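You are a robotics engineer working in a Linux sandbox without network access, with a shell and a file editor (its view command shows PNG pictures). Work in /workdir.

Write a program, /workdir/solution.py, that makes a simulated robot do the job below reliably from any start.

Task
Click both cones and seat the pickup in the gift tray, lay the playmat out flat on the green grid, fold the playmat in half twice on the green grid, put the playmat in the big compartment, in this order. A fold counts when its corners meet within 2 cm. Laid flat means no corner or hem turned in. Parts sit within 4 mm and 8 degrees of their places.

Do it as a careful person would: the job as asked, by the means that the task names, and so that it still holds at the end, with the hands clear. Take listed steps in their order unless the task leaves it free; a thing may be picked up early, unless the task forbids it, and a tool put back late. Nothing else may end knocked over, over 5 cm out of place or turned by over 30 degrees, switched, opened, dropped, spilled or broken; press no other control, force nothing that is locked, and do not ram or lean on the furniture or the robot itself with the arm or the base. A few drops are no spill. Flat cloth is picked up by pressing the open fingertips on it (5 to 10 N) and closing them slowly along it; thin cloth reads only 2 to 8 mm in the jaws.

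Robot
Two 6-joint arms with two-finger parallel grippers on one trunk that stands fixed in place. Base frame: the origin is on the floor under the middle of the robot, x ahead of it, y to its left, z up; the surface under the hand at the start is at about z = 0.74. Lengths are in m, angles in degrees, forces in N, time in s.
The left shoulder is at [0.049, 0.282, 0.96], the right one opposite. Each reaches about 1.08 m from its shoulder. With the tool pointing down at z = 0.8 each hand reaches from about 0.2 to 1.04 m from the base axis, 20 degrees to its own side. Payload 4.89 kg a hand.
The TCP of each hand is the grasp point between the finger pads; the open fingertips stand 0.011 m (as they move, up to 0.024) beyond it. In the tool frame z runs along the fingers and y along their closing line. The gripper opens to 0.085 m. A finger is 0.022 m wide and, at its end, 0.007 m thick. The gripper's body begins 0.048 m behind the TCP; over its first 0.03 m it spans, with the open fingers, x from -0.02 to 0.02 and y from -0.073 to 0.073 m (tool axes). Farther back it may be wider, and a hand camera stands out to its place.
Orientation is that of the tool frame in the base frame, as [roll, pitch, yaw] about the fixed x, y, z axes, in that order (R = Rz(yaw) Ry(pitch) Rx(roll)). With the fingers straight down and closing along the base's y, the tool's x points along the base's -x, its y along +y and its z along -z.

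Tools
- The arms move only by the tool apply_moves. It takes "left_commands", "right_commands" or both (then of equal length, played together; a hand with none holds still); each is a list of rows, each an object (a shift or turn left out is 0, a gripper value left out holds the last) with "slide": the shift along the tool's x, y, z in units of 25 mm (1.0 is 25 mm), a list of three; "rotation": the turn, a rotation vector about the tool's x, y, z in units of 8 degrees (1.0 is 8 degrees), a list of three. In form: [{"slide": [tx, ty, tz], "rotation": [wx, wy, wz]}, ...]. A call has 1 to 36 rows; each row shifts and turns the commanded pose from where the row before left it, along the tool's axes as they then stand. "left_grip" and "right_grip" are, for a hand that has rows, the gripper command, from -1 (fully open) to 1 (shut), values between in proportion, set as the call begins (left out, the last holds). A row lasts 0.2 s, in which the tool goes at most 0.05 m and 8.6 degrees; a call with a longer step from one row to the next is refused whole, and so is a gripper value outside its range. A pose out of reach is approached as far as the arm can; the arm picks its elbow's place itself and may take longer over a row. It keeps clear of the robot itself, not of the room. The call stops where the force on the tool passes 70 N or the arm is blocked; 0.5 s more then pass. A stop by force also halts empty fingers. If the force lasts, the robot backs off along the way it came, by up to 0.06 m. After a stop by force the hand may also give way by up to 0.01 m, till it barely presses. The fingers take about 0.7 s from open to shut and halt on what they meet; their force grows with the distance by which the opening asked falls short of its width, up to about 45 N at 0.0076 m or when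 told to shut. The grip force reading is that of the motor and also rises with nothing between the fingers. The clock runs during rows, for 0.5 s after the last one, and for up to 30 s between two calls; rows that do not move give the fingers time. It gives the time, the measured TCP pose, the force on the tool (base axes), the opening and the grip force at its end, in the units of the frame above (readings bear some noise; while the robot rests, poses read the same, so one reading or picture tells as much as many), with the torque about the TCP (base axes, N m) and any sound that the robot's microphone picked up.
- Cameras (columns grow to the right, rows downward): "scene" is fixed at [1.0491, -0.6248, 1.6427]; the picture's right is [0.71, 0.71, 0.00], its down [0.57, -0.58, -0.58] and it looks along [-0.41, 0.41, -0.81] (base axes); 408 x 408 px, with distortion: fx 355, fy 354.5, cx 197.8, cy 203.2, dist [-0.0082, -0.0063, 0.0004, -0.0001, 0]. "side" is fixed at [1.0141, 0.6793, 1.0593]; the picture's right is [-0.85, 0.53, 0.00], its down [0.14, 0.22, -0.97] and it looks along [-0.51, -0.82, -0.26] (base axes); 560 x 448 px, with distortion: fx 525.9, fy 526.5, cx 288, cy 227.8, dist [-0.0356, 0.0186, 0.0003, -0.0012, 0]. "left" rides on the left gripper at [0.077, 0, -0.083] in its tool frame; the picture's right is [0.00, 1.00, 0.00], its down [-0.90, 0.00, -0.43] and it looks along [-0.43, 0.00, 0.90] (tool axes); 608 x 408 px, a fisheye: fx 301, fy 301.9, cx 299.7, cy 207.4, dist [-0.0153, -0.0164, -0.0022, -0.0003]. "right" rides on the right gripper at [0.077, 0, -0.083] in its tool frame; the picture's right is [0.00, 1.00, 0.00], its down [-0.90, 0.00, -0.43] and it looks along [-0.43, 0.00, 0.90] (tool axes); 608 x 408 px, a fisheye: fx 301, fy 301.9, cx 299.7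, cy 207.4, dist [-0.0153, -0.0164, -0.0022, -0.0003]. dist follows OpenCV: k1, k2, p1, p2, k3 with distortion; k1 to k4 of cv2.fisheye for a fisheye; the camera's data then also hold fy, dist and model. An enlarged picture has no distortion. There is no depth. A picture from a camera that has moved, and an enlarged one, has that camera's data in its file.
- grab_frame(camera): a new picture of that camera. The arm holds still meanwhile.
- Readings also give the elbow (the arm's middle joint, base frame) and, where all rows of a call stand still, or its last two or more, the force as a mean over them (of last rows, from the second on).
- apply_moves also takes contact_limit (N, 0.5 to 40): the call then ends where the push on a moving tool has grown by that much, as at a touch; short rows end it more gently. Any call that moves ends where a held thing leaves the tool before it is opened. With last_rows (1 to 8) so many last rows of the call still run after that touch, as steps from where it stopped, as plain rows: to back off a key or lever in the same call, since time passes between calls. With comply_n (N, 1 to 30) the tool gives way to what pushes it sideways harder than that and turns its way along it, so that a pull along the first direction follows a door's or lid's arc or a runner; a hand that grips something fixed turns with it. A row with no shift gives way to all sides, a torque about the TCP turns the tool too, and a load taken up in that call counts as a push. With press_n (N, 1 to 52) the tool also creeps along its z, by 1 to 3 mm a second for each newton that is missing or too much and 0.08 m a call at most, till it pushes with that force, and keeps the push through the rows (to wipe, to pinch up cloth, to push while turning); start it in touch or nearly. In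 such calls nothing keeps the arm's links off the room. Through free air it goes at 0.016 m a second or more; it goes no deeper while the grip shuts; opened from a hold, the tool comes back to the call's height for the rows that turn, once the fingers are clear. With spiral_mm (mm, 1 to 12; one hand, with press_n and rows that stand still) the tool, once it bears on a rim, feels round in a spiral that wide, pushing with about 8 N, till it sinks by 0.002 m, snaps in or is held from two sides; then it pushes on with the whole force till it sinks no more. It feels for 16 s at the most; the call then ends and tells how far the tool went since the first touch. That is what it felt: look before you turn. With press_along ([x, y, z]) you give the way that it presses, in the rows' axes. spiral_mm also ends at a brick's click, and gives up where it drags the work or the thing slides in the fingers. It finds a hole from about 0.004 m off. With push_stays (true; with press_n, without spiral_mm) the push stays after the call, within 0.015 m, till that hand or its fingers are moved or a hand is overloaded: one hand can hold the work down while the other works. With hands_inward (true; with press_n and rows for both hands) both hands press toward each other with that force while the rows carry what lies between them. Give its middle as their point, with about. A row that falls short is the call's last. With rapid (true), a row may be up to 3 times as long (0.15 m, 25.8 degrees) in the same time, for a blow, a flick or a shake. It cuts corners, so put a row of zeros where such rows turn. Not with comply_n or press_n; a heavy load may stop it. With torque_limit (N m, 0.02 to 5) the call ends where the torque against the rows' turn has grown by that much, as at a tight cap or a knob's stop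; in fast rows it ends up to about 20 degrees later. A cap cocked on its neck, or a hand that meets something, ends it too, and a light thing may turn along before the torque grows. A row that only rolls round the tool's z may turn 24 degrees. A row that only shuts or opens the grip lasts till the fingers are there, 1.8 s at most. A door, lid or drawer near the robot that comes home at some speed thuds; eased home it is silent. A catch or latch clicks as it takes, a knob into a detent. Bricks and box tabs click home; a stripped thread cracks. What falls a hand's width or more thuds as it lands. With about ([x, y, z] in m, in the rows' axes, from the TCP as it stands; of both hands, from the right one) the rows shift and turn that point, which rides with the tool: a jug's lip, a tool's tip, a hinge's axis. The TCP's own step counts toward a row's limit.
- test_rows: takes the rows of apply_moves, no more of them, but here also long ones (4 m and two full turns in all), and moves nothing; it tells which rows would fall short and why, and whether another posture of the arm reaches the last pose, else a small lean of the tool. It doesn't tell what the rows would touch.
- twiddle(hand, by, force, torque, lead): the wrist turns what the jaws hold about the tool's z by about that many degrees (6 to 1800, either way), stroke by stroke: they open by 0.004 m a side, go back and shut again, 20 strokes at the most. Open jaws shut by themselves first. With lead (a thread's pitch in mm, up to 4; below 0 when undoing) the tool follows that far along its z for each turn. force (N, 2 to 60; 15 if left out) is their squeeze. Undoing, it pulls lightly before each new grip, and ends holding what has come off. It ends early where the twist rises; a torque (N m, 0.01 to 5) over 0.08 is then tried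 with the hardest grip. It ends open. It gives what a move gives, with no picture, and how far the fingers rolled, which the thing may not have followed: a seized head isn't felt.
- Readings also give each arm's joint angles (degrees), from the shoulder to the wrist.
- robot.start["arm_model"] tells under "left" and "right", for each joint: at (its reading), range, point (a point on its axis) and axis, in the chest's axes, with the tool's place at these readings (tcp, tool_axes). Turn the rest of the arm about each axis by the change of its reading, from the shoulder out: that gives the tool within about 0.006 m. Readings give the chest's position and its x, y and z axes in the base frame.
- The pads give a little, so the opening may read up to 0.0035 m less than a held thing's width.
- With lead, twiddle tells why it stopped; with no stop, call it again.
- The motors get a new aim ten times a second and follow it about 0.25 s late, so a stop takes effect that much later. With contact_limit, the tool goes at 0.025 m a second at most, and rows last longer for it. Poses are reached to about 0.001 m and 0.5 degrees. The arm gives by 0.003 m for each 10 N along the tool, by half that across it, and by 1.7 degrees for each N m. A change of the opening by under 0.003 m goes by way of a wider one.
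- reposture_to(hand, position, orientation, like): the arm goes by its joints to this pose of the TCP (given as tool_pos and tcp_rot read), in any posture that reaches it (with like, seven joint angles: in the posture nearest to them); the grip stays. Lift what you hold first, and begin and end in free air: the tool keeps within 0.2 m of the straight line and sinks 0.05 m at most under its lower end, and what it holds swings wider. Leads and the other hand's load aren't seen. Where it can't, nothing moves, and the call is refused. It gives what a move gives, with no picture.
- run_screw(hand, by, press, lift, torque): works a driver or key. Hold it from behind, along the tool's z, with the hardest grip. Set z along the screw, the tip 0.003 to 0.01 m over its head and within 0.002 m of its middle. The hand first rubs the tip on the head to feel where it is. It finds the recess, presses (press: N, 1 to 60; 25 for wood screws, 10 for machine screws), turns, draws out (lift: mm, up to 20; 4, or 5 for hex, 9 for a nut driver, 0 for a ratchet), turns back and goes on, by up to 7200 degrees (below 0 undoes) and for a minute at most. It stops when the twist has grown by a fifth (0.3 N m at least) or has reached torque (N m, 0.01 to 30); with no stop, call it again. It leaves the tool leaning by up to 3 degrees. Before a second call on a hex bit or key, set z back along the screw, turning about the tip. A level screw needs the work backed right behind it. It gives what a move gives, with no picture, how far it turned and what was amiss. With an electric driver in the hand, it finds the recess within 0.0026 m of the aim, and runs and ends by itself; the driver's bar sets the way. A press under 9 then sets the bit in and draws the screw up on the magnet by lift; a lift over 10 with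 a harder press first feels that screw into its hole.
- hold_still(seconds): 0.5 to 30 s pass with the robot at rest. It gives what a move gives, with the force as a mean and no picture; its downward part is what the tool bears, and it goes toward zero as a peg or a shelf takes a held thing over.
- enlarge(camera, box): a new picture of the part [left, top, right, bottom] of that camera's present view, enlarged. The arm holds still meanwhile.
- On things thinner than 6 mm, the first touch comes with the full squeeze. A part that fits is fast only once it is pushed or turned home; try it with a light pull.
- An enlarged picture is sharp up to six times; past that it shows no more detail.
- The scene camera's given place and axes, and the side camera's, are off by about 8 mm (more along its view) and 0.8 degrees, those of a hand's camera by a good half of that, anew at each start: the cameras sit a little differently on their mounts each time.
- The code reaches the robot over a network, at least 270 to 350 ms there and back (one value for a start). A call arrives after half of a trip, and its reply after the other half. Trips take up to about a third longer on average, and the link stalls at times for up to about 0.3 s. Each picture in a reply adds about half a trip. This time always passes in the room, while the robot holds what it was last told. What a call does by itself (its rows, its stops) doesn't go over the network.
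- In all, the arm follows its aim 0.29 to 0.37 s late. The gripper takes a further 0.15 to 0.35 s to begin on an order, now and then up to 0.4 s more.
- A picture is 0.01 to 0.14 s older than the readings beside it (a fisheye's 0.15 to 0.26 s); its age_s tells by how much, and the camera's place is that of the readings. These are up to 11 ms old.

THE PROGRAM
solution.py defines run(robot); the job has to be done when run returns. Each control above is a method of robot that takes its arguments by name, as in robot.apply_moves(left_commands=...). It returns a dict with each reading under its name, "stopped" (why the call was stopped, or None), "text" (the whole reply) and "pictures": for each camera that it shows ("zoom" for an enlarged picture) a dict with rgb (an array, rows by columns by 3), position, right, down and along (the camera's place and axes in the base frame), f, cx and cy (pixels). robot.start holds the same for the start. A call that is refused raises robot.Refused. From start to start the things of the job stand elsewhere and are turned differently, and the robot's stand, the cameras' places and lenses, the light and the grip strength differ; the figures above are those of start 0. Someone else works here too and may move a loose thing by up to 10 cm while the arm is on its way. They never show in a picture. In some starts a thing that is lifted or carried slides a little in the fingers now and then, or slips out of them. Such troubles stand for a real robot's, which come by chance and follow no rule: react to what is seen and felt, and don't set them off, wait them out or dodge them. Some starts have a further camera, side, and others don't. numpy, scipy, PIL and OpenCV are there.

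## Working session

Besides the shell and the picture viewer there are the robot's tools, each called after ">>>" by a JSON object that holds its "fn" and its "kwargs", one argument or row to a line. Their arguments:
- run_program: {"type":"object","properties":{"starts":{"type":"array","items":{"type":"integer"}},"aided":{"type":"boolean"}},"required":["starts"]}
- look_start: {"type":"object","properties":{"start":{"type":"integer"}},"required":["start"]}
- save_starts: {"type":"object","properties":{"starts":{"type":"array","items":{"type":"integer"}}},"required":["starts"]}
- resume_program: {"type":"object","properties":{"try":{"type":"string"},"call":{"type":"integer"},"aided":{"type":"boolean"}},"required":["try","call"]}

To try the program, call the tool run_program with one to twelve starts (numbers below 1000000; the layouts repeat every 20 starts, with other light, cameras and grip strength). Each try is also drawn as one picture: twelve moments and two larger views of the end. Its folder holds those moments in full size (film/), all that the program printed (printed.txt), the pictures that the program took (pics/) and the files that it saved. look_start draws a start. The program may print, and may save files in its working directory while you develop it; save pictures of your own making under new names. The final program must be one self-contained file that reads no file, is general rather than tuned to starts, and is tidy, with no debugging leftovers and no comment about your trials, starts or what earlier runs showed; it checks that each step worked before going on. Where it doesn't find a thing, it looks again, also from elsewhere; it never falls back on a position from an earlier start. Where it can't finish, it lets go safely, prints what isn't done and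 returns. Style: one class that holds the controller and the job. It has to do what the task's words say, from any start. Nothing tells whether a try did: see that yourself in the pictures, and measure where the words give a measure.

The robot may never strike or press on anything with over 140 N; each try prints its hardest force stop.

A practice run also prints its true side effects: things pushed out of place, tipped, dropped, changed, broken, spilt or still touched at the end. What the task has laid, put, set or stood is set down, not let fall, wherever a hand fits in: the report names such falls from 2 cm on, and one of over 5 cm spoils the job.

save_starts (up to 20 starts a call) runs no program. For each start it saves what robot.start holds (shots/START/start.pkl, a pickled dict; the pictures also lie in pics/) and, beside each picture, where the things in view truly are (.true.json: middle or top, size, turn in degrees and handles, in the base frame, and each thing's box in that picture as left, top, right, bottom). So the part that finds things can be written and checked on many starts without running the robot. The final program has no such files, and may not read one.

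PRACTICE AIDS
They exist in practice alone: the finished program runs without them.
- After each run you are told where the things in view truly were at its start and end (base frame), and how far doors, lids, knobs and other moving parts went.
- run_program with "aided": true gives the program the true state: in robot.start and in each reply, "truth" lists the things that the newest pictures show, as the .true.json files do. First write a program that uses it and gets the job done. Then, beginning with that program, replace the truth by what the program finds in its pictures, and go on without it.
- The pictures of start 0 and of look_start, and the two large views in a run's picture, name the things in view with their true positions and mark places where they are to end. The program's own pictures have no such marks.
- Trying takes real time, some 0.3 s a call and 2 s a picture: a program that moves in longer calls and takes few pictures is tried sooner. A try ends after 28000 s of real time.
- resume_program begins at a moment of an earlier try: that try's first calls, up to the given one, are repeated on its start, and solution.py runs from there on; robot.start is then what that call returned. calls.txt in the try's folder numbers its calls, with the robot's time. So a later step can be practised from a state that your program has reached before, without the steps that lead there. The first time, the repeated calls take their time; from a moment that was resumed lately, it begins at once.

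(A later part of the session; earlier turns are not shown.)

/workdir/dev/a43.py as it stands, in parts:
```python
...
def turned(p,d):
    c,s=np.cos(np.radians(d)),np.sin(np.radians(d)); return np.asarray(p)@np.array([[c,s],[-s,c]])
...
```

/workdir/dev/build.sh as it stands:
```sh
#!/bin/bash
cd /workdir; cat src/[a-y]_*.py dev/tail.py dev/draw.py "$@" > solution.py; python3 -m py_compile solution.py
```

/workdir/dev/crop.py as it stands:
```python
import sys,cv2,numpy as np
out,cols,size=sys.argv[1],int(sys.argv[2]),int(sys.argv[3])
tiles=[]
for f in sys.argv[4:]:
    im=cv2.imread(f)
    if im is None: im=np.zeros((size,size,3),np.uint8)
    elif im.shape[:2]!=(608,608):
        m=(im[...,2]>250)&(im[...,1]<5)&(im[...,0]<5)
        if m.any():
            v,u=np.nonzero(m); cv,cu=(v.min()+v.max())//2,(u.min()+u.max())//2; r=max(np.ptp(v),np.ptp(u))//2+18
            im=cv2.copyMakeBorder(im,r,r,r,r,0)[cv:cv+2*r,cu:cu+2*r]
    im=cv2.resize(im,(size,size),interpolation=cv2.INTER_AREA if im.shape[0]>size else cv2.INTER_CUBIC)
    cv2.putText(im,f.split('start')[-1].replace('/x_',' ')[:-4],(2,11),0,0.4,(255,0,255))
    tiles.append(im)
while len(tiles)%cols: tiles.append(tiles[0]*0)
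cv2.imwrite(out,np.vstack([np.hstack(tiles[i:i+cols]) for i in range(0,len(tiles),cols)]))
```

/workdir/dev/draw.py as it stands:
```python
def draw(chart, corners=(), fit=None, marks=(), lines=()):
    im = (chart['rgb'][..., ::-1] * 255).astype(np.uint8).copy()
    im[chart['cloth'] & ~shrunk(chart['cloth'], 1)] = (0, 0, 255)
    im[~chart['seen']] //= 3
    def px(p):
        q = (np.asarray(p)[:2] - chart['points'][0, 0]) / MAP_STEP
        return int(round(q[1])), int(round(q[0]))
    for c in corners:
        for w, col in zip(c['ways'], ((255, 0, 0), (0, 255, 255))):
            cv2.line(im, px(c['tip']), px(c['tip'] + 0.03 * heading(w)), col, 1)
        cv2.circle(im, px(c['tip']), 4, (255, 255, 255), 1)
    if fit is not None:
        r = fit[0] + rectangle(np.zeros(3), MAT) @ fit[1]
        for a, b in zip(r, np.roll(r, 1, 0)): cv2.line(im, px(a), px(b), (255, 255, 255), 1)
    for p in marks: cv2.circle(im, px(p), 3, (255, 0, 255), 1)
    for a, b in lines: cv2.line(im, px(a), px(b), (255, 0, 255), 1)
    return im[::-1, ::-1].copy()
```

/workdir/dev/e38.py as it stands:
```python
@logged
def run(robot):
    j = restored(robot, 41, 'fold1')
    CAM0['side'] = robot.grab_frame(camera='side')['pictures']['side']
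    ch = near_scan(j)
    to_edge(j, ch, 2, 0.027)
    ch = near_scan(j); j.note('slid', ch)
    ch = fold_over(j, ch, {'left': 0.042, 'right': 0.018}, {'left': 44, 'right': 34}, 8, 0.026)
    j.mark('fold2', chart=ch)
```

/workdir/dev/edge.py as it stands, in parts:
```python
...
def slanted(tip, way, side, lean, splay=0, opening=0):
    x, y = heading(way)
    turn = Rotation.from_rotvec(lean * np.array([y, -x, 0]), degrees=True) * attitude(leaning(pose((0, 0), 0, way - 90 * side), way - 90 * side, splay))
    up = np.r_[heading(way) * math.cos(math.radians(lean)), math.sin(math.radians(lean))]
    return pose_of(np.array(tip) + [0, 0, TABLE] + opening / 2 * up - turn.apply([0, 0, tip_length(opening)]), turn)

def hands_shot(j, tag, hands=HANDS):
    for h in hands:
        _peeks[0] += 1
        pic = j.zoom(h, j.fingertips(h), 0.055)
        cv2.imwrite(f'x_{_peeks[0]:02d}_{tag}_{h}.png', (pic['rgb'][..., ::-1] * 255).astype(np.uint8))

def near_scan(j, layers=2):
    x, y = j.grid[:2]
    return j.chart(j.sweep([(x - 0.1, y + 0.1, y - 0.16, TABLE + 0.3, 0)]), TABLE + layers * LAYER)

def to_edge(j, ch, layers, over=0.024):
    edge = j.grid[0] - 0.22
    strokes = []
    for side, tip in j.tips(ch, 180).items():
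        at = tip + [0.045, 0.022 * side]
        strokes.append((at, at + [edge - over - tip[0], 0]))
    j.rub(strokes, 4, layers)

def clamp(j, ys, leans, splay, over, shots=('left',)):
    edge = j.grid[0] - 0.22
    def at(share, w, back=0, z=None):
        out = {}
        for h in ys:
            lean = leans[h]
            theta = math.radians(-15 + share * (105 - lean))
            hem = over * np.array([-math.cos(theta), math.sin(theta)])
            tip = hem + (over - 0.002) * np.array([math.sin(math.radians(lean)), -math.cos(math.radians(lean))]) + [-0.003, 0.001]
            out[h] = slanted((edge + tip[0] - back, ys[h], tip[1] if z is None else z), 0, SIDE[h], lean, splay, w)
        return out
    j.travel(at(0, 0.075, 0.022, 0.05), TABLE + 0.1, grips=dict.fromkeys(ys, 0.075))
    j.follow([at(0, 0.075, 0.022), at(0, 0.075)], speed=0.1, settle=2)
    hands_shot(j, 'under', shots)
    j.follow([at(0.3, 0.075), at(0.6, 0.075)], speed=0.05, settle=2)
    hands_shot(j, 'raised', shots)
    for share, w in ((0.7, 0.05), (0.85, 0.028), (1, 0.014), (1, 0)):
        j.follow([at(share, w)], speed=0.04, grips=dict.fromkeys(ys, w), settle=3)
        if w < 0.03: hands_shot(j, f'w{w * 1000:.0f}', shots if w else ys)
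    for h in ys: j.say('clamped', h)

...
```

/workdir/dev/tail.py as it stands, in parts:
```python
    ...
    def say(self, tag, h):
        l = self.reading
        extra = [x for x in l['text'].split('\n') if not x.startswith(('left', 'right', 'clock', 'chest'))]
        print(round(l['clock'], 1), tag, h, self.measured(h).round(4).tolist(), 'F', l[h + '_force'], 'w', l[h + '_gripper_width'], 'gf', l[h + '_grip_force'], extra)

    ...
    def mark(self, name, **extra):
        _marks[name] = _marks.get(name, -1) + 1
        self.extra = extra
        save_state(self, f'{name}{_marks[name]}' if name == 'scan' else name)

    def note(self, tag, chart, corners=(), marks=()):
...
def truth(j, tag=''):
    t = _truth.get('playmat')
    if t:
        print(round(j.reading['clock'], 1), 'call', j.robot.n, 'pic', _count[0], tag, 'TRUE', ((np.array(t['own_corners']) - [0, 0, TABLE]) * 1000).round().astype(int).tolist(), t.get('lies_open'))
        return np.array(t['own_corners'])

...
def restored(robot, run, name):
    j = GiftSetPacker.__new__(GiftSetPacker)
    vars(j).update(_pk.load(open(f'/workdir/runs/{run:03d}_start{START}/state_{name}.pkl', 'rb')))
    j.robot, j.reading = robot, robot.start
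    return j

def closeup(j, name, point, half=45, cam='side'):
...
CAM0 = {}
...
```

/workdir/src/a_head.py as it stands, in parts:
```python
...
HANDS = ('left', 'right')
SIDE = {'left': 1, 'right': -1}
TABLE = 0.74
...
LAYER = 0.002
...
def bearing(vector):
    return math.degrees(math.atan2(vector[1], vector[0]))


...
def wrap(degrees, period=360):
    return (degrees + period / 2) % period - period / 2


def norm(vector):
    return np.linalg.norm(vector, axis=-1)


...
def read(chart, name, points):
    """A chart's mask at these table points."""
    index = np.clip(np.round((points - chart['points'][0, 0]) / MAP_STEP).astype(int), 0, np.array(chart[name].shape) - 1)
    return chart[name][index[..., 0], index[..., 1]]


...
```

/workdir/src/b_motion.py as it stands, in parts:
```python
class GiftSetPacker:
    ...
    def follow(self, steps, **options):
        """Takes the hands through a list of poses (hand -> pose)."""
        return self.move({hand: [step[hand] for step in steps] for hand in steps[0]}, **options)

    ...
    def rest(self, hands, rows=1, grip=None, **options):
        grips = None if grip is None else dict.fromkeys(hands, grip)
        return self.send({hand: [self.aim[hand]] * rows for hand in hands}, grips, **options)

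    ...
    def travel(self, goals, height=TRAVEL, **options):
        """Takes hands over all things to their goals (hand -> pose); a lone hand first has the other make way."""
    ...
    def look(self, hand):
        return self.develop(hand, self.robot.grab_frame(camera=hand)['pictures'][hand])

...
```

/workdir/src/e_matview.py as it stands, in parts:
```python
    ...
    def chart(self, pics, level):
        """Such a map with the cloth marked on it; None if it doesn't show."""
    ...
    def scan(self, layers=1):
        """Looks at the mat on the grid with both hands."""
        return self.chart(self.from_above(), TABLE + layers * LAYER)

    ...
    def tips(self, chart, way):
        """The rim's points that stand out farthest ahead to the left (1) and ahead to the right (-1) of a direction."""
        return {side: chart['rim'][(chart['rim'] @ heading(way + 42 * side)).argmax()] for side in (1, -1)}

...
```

>>> {"fn": "resume_program", "kwargs": {
  "try": "041_start24",
  "call": 196,
  "aided": true
}}

```text
start 24: the program ran to its end; ended at 437 s after 36 calls; force stops 0; side effects: none; picture: runs/044_start24/film.png
truly, at the start (base frame, m): gift tray middle [0.599, -0.481, 0.76], turned -149.0 degrees; mini pickup middle [0.625, 0.15, 0.753], turned -100.0 degrees; traffic cone middle [0.472, 0.492, 0.76], turned 62.0 degrees; traffic cone middle [0.623, 0.017, 0.76], turned -91.0 degrees; playmat middle [0.78, 0.327, 0.76], its own corners [[0.709, 0.421, 0.745], [0.726, 0.243, 0.746], [0.852, 0.232, 0.778], [0.84, 0.421, 0.745]], 29% lying open; green grid top [0.6, 0.01, 0.74], turned 90.0 degrees; big compartment top [0.619, -0.514, 0.744], turned -149.0 degrees; mat tray middle [0.779, 0.33, 0.757], turned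 -90.0 degrees; toy tray middle [0.507, 0.379, 0.746], turned -70.0 degrees; supply switch middle [0.741, 0.67, 0.815], turned to -12.0 degrees (shut -12.0, open 12.0); red plug middle [0.545, 0.582, 0.746], turned 0.0 degrees; green plug middle [0.595, 0.607, 0.746], turned 0.0 degrees; yellow plug middle [0.445, 0.577, 0.746], turned 0.0 degrees; black plug middle [0.495, 0.625, 0.746], turned 0.0 degrees
truly, at the end (base frame, m): gift tray middle [0.597, -0.482, 0.76], turned -149.0 degrees; mini pickup middle [0.54, -0.384, 0.775], turned -149.0 degrees; traffic cone middle [0.472, -0.424, 0.79], turned 136.0 degrees; traffic cone middle [0.605, -0.344, 0.79], turned -91.0 degrees; playmat middle [0.588, -0.054, 0.745], its own corners [[0.667, -0.132, 0.742], [0.659, -0.129, 0.741], [0.659, -0.135, 0.75], [0.67, -0.131, 0.744]], 27% lying open; green grid top [0.6, 0.01, 0.74], turned 90.0 degrees; big compartment top [0.617, -0.515, 0.744], turned -149.0 degrees; toy tray middle [0.507, 0.379, 0.746], turned -70.0 degrees; mat tray middle [0.779, 0.33, 0.757], turned -90.0 degrees
truly, parts that move: supply switch turns from -12 (shut) to 12 (open) degrees: -12 at the start, -12 to -12 on the way, -12 at the end
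```

```bash
cd /workdir; cat runs/044_start24/log.txt | cut -c1-200; python3 dev/crop.py view/a.png 4 400 runs/044_start24/x_*.png
```

```text
381.1 rub [[[0.464, -0.087], [0.398, -0.087]], [[0.456, 0.041], [0.398, 0.041]]] {'left': array([  4., -10.,  -1.]), 'right': array([ 4., 10.,  1.])}
391.8 rubbed left [0.3996, 0.0435, 0.7666, 3.7827, -9.8651, -0.8537] F [0.9, -0.2, 4.3] w 0.003 gf 0.0 []
391.8 rubbed right [0.3988, -0.0917, 0.7674, 3.3086, 9.7895, 0.4653] F [0.6, -0.2, 3.7] w 0.0033 gf 0.0 []
396.1 call 12 pic 4 slid TRUE [[653, -135, 2], [647, -130, 1], [355, -107, -15], [358, -110, -8]] 0.52
     gaps {'AB': 8, 'AC': 300, 'AD': 296, 'BC': 293, 'BD': 290, 'CD': 8}
416.9 clamped left [0.3592, 0.0303, 0.7601, -92.7804, -8.9851, -43.6279] F [-0.3, -0.2, 0.0] w 0.0086 gf 27.6 []
416.9 clamped right [0.3622, -0.0958, 0.7644, 92.536, 8.2164, -34.1232] F [1.0, -0.7, 3.5] w 0.0095 gf 33.2 []
421.8 call 28 pic 12 mid TRUE [[658, -135, 2], [651, -131, 1], [530, -122, 118], [533, -120, 135]] 0.29
     gaps {'AB': 8, 'AC': 173, 'AD': 183, 'BC': 169, 'BD': 179, 'CD': 17}
far moved {1: [-9.0, -2.0], -1: [6.0, -0.0]} turn 3.4049301381203065 depth {'left': np.float64(0.016266946745102262), 'right': np.float64(0.0196213139166021)}
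426.4 call 30 pic 12 down TRUE [[665, -132, 4], [657, -130, 1], [642, -131, 23], [652, -129, 35]] 0.24
431.2 call 33 pic 12 free TRUE [[667, -132, 2], [659, -129, 1], [659, -135, 10], [670, -131, 4]] 0.27
435.9 call 36 pic 14 fold2 TRUE [[667, -132, 2], [659, -129, 1], [659, -135, 10], [670, -131, 4]] 0.27
     gaps {'AB': 9, 'AC': 12, 'AD': 4, 'BC': 11, 'BD': 12, 'CD': 13}
STATE fold2 call 36 clock 435.9 wall 119
wall 119 Tue Dec 22 23:06:37 2026
```

View /workdir/view/a.png

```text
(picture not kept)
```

```bash
cd /workdir
python3 - <<'E'
s=open('dev/edge.py').read()
head=s[:s.index('def clamp')]
open('dev/edge.py','w').write(head+'''def clamp(j, ys, leans, splay, shots=HANDS):
    edge = j.grid[0] - 0.22
    def at(x, z, w=0.08):
        return {h: slanted((edge + x, ys[h], z * (1 if z > 0 else math.cos(math.radians(leans[h])) / 0.83)), 0, SIDE[h], leans[h], splay, w) for h in ys}
    j.travel(at(-0.032, 0.05), TABLE + 0.1, grips=dict.fromkeys(ys, 0.08))
    j.follow([at(-0.032, -0.032), at(-0.007, -0.032)], speed=0.1, settle=2)
    hands_shot(j, 'under', shots); truth(j, 'under')
    j.follow([at(-0.006, -0.01), at(-0.003, 0.004)], speed=0.05, settle=2)
    hands_shot(j, 'raised', shots); truth(j, 'raised')
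    for w in (0.055, 0.03, 0.014, 0):
        j.follow([at(-0.003, 0.004, w)], speed=0.04, grips=dict.fromkeys(ys, w), settle=3)
    hands_shot(j, 'shut', shots); truth(j, 'shut')
    for h in ys: j.say('clamped', h)

def fold_over(j, ch, insets, leans, splay):
    edge = j.grid[0] - 0.22
    near = j.tips(ch, 180)
    corners = {'left': near[-1], 'right': near[1]}
    ys = {h: corners[h][1] - SIDE[h] * insets[h] for h in HANDS}
    print('near', near, 'far', j.tips(ch, 0))
    clamp(j, ys, leans, splay)
    depth = {h: edge - corners[h][0] for h in HANDS}
    starts = {h: np.array([edge - 0.003, ys[h]]) for h in HANDS}
    def aim(ch):
        far = j.tips(ch, 0)
        print('far', far)
        turn = wrap(bearing(far[1] - far[-1]) - 90)
        right = far[-1] + turned((-depth['right'], insets['right']), turn)
        return {'right': right, 'left': right + turned((depth['right'] - depth['left'], ys['left'] - ys['right']), turn)}, turn, far
    ends, turn, far = aim(ch)
    D = norm(ends['right'] - starts['right'])
    def at(run, z, lean):
        return {h: slanted((*(starts[h] + run * (ends[h] - starts[h])), z), turn * min(run, 1), SIDE[h], lean, splay) for h in HANDS}
    for k, steps in enumerate([[(0.2, 0.19 * D, 20), (0.42, 0.38 * D, 8)], [(0.55, 0.43 * D, 0), (0.68, 0.38 * D, -10)], [(0.85, 0.24 * D, -20)]]):
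        j.follow([at(*s) for s in steps], speed=0.1, settle=2)
        ch = j.chart([j.look(h) for h in HANDS], TABLE + 2 * LAYER); j.note('mid', ch)
        closeup(j, 'mid', (*(ends['left'] + ends['right']) / 2 - [0.09, 0], TABLE + 0.05), 80)
        if k < 2: ends, turn, far = aim(ch)
    j.follow([at(0.96, 0.036, -35), at(1.0, 0.012, -35)], speed=0.09, settle=2)
    closeup(j, 'down', (*(ends['left'] + ends['right']) / 2 - [0.05, 0], TABLE + 0.03), 70); truth(j, 'down')
    j.rest(HANDS, grip=0.014)
    j.follow([at(1 + 0.03 / D, 0.05, -35), at(1 + 0.03 / D, 0.09, -10)], speed=0.08, settle=1)
    closeup(j, 'free', (*(ends['left'] + ends['right']) / 2 - [0.05, 0], TABLE + 0.02), 60); truth(j, 'free')
    ch = j.scan(3); j.note('fold2', ch)
    print('final', j.tips(ch, 0), j.tips(ch, 180), 'depth', depth)
    return ch
''')
open('dev/e38.py','w').write('''
@logged
def run(robot):
    j = restored(robot, 41, 'fold1')
    CAM0['side'] = robot.grab_frame(camera='side')['pictures']['side']
    ch = near_scan(j)
    to_edge(j, ch, 2, 0.021)
    ch = near_scan(j); j.note('slid', ch)
    ch = fold_over(j, ch, {'left': 0.042, 'right': 0.018}, {'left': 44, 'right': 34}, 8)
    j.mark('fold2', chart=ch)
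''')
E
dev/build.sh dev/edge.py dev/e38.py
```

```text
(no output)
```

>>> {"fn": "resume_program", "kwargs": {
  "try": "041_start24",
  "call": 196,
  "aided": true
}}

```text
start 24: the program ran to its end; ended at 443 s after 45 calls; force stops 0; side effects: none; picture: runs/045_start24/film.png
truly, at the start (base frame, m): gift tray middle [0.599, -0.481, 0.76], turned -149.0 degrees; mini pickup middle [0.625, 0.15, 0.753], turned -100.0 degrees; traffic cone middle [0.472, 0.492, 0.76], turned 62.0 degrees; traffic cone middle [0.623, 0.017, 0.76], turned -91.0 degrees; playmat middle [0.78, 0.327, 0.76], its own corners [[0.709, 0.421, 0.745], [0.726, 0.243, 0.746], [0.852, 0.232, 0.778], [0.84, 0.421, 0.745]], 29% lying open; green grid top [0.6, 0.01, 0.74], turned 90.0 degrees; big compartment top [0.619, -0.514, 0.744], turned -149.0 degrees; mat tray middle [0.779, 0.33, 0.757], turned -90.0 degrees; toy tray middle [0.507, 0.379, 0.746], turned -70.0 degrees; supply switch middle [0.741, 0.67, 0.815], turned to -12.0 degrees (shut -12.0, open 12.0); red plug middle [0.545, 0.582, 0.746], turned 0.0 degrees; green plug middle [0.595, 0.607, 0.746], turned 0.0 degrees; yellow plug middle [0.445, 0.577, 0.746], turned 0.0 degrees; black plug middle [0.495, 0.625, 0.746], turned 0.0 degrees
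truly, at the end (base frame, m): gift tray middle [0.597, -0.482, 0.76], turned -149.0 degrees; mini pickup middle [0.54, -0.384, 0.775], turned -149.0 degrees; traffic cone middle [0.472, -0.424, 0.79], turned 136.0 degrees; traffic cone middle [0.605, -0.344, 0.79], turned -91.0 degrees; playmat middle [0.593, -0.042, 0.745], its own corners [[0.674, -0.127, 0.742], [0.666, -0.124, 0.741], [0.657, -0.13, 0.746], [0.657, -0.131, 0.744]], 26% lying open; green grid top [0.6, 0.01, 0.74], turned 90.0 degrees; big compartment top [0.617, -0.515, 0.744], turned -149.0 degrees; toy tray middle [0.507, 0.379, 0.746], turned -70.0 degrees; mat tray middle [0.779, 0.33, 0.757], turned -90.0 degrees
truly, parts that move: supply switch turns from -12 (shut) to 12 (open) degrees: -12 at the start, -12 to -12 on the way, -12 at the end
```

```bash
cd /workdir; cat runs/045_start24/log.txt | sed 's/array//g; s/np.float64//g' | cut -c1-230; python3 dev/crop.py view/a.png 4 400 runs/045_start24/x_*.png
```

```text
381.2 rub [[[0.464, -0.087], [0.404, -0.087]], [[0.456, 0.04], [0.404, 0.04]]] {'left': ([  4., -10.,  -1.]), 'right': ([ 4., 10.,  1.])}
391.8 rubbed left [0.4053, 0.0433, 0.7667, 3.3724, -10.464, -0.9188] F [1.0, -0.4, 4.4] w 0.0024 gf 0.1 []
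391.8 rubbed right [0.4041, -0.09, 0.7669, 3.7175, 9.992, 0.4478] F [1.5, 0.6, 4.2] w 0.002 gf 0.0 []
396.1 call 12 pic 4 slid TRUE [[664, -130, 2], [658, -126, 1], [361, -107, 1], [366, -110, 4]] 0.51
     gaps {'AB': 7, 'AC': 304, 'AD': 299, 'BC': 298, 'BD': 292, 'CD': 7}
near {1: ([ 0.36186749, -0.10698859]), -1: ([0.36233752, 0.06614357])} far {1: ([0.66282681, 0.04825509]), -1: ([ 0.6623901 , -0.12731549])}
404.9 call 16 pic 6 under TRUE [[664, -130, 2], [658, -126, 1], [361, -107, 1], [366, -110, 4]] 0.51
408.1 call 19 pic 8 raised TRUE [[664, -130, 2], [658, -126, 1], [368, -106, 20], [372, -109, 18]] 0.51
416.4 call 25 pic 10 shut TRUE [[664, -129, 2], [657, -125, 1], [371, -108, 14], [372, -110, 13]] 0.51
416.4 clamped left [0.36, 0.0269, 0.7627, -93.3965, -9.1326, -43.6653] F [0.7, 0.1, 2.8] w 0.0023 gf 38.5 []
416.4 clamped right [0.3635, -0.0923, 0.7645, 92.6415, 8.3431, -33.5026] F [0.2, -0.6, 1.1] w 0.0025 gf 38.9 []
far {1: ([0.66282681, 0.04825509]), -1: ([ 0.6623901 , -0.12731549])}
420.7 call 28 pic 12 mid TRUE [[666, -129, 2], [660, -125, 1], [488, -116, 112], [489, -119, 111]] 0.34
     gaps {'AB': 7, 'AC': 210, 'AD': 208, 'BC': 205, 'BD': 203, 'CD': 3}
far {1: ([0.66521799, 0.04763546]), -1: ([ 0.6643644 , -0.12690197])}
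424.8 call 32 pic 14 mid TRUE [[667, -129, 2], [660, -125, 1], [562, -121, 111], [562, -124, 109]] 0.29
     gaps {'AB': 8, 'AC': 152, 'AD': 150, 'BC': 147, 'BD': 146, 'CD': 4}
far {1: ([0.66232755, 0.04754309]), -1: ([ 0.66561502, -0.12753367])}
428.6 call 36 pic 16 mid TRUE [[668, -128, 2], [661, -125, 1], [610, -125, 73], [610, -127, 71]] 0.27
     gaps {'AB': 8, 'AC': 92, 'AD': 90, 'BC': 88, 'BD': 87, 'CD': 3}
432.5 call 39 pic 16 down TRUE [[674, -127, 3], [666, -124, 1], [654, -128, 21], [654, -130, 19]] 0.27
437.4 call 42 pic 16 free TRUE [[674, -127, 2], [666, -124, 1], [657, -130, 6], [657, -131, 4]] 0.26
442.0 call 45 pic 18 fold2 TRUE [[674, -127, 2], [666, -124, 1], [657, -130, 6], [657, -131, 4]] 0.26
     gaps {'AB': 9, 'AC': 18, 'AD': 18, 'BC': 12, 'BD': 12, 'CD': 2}
final {1: ([0.66694901, 0.04512044]), -1: ([ 0.67024399, -0.12504949])} {1: ([ 0.51994505, -0.12874099]), -1: ([0.52291084, 0.04659771])} depth {'left': (0.01737453081414475), 'right': (0.01784456090107228)}
STATE fold2 call 45 clock 442.0 wall 125
wall 125 Tue Dec 22 23:18:03 2026
```

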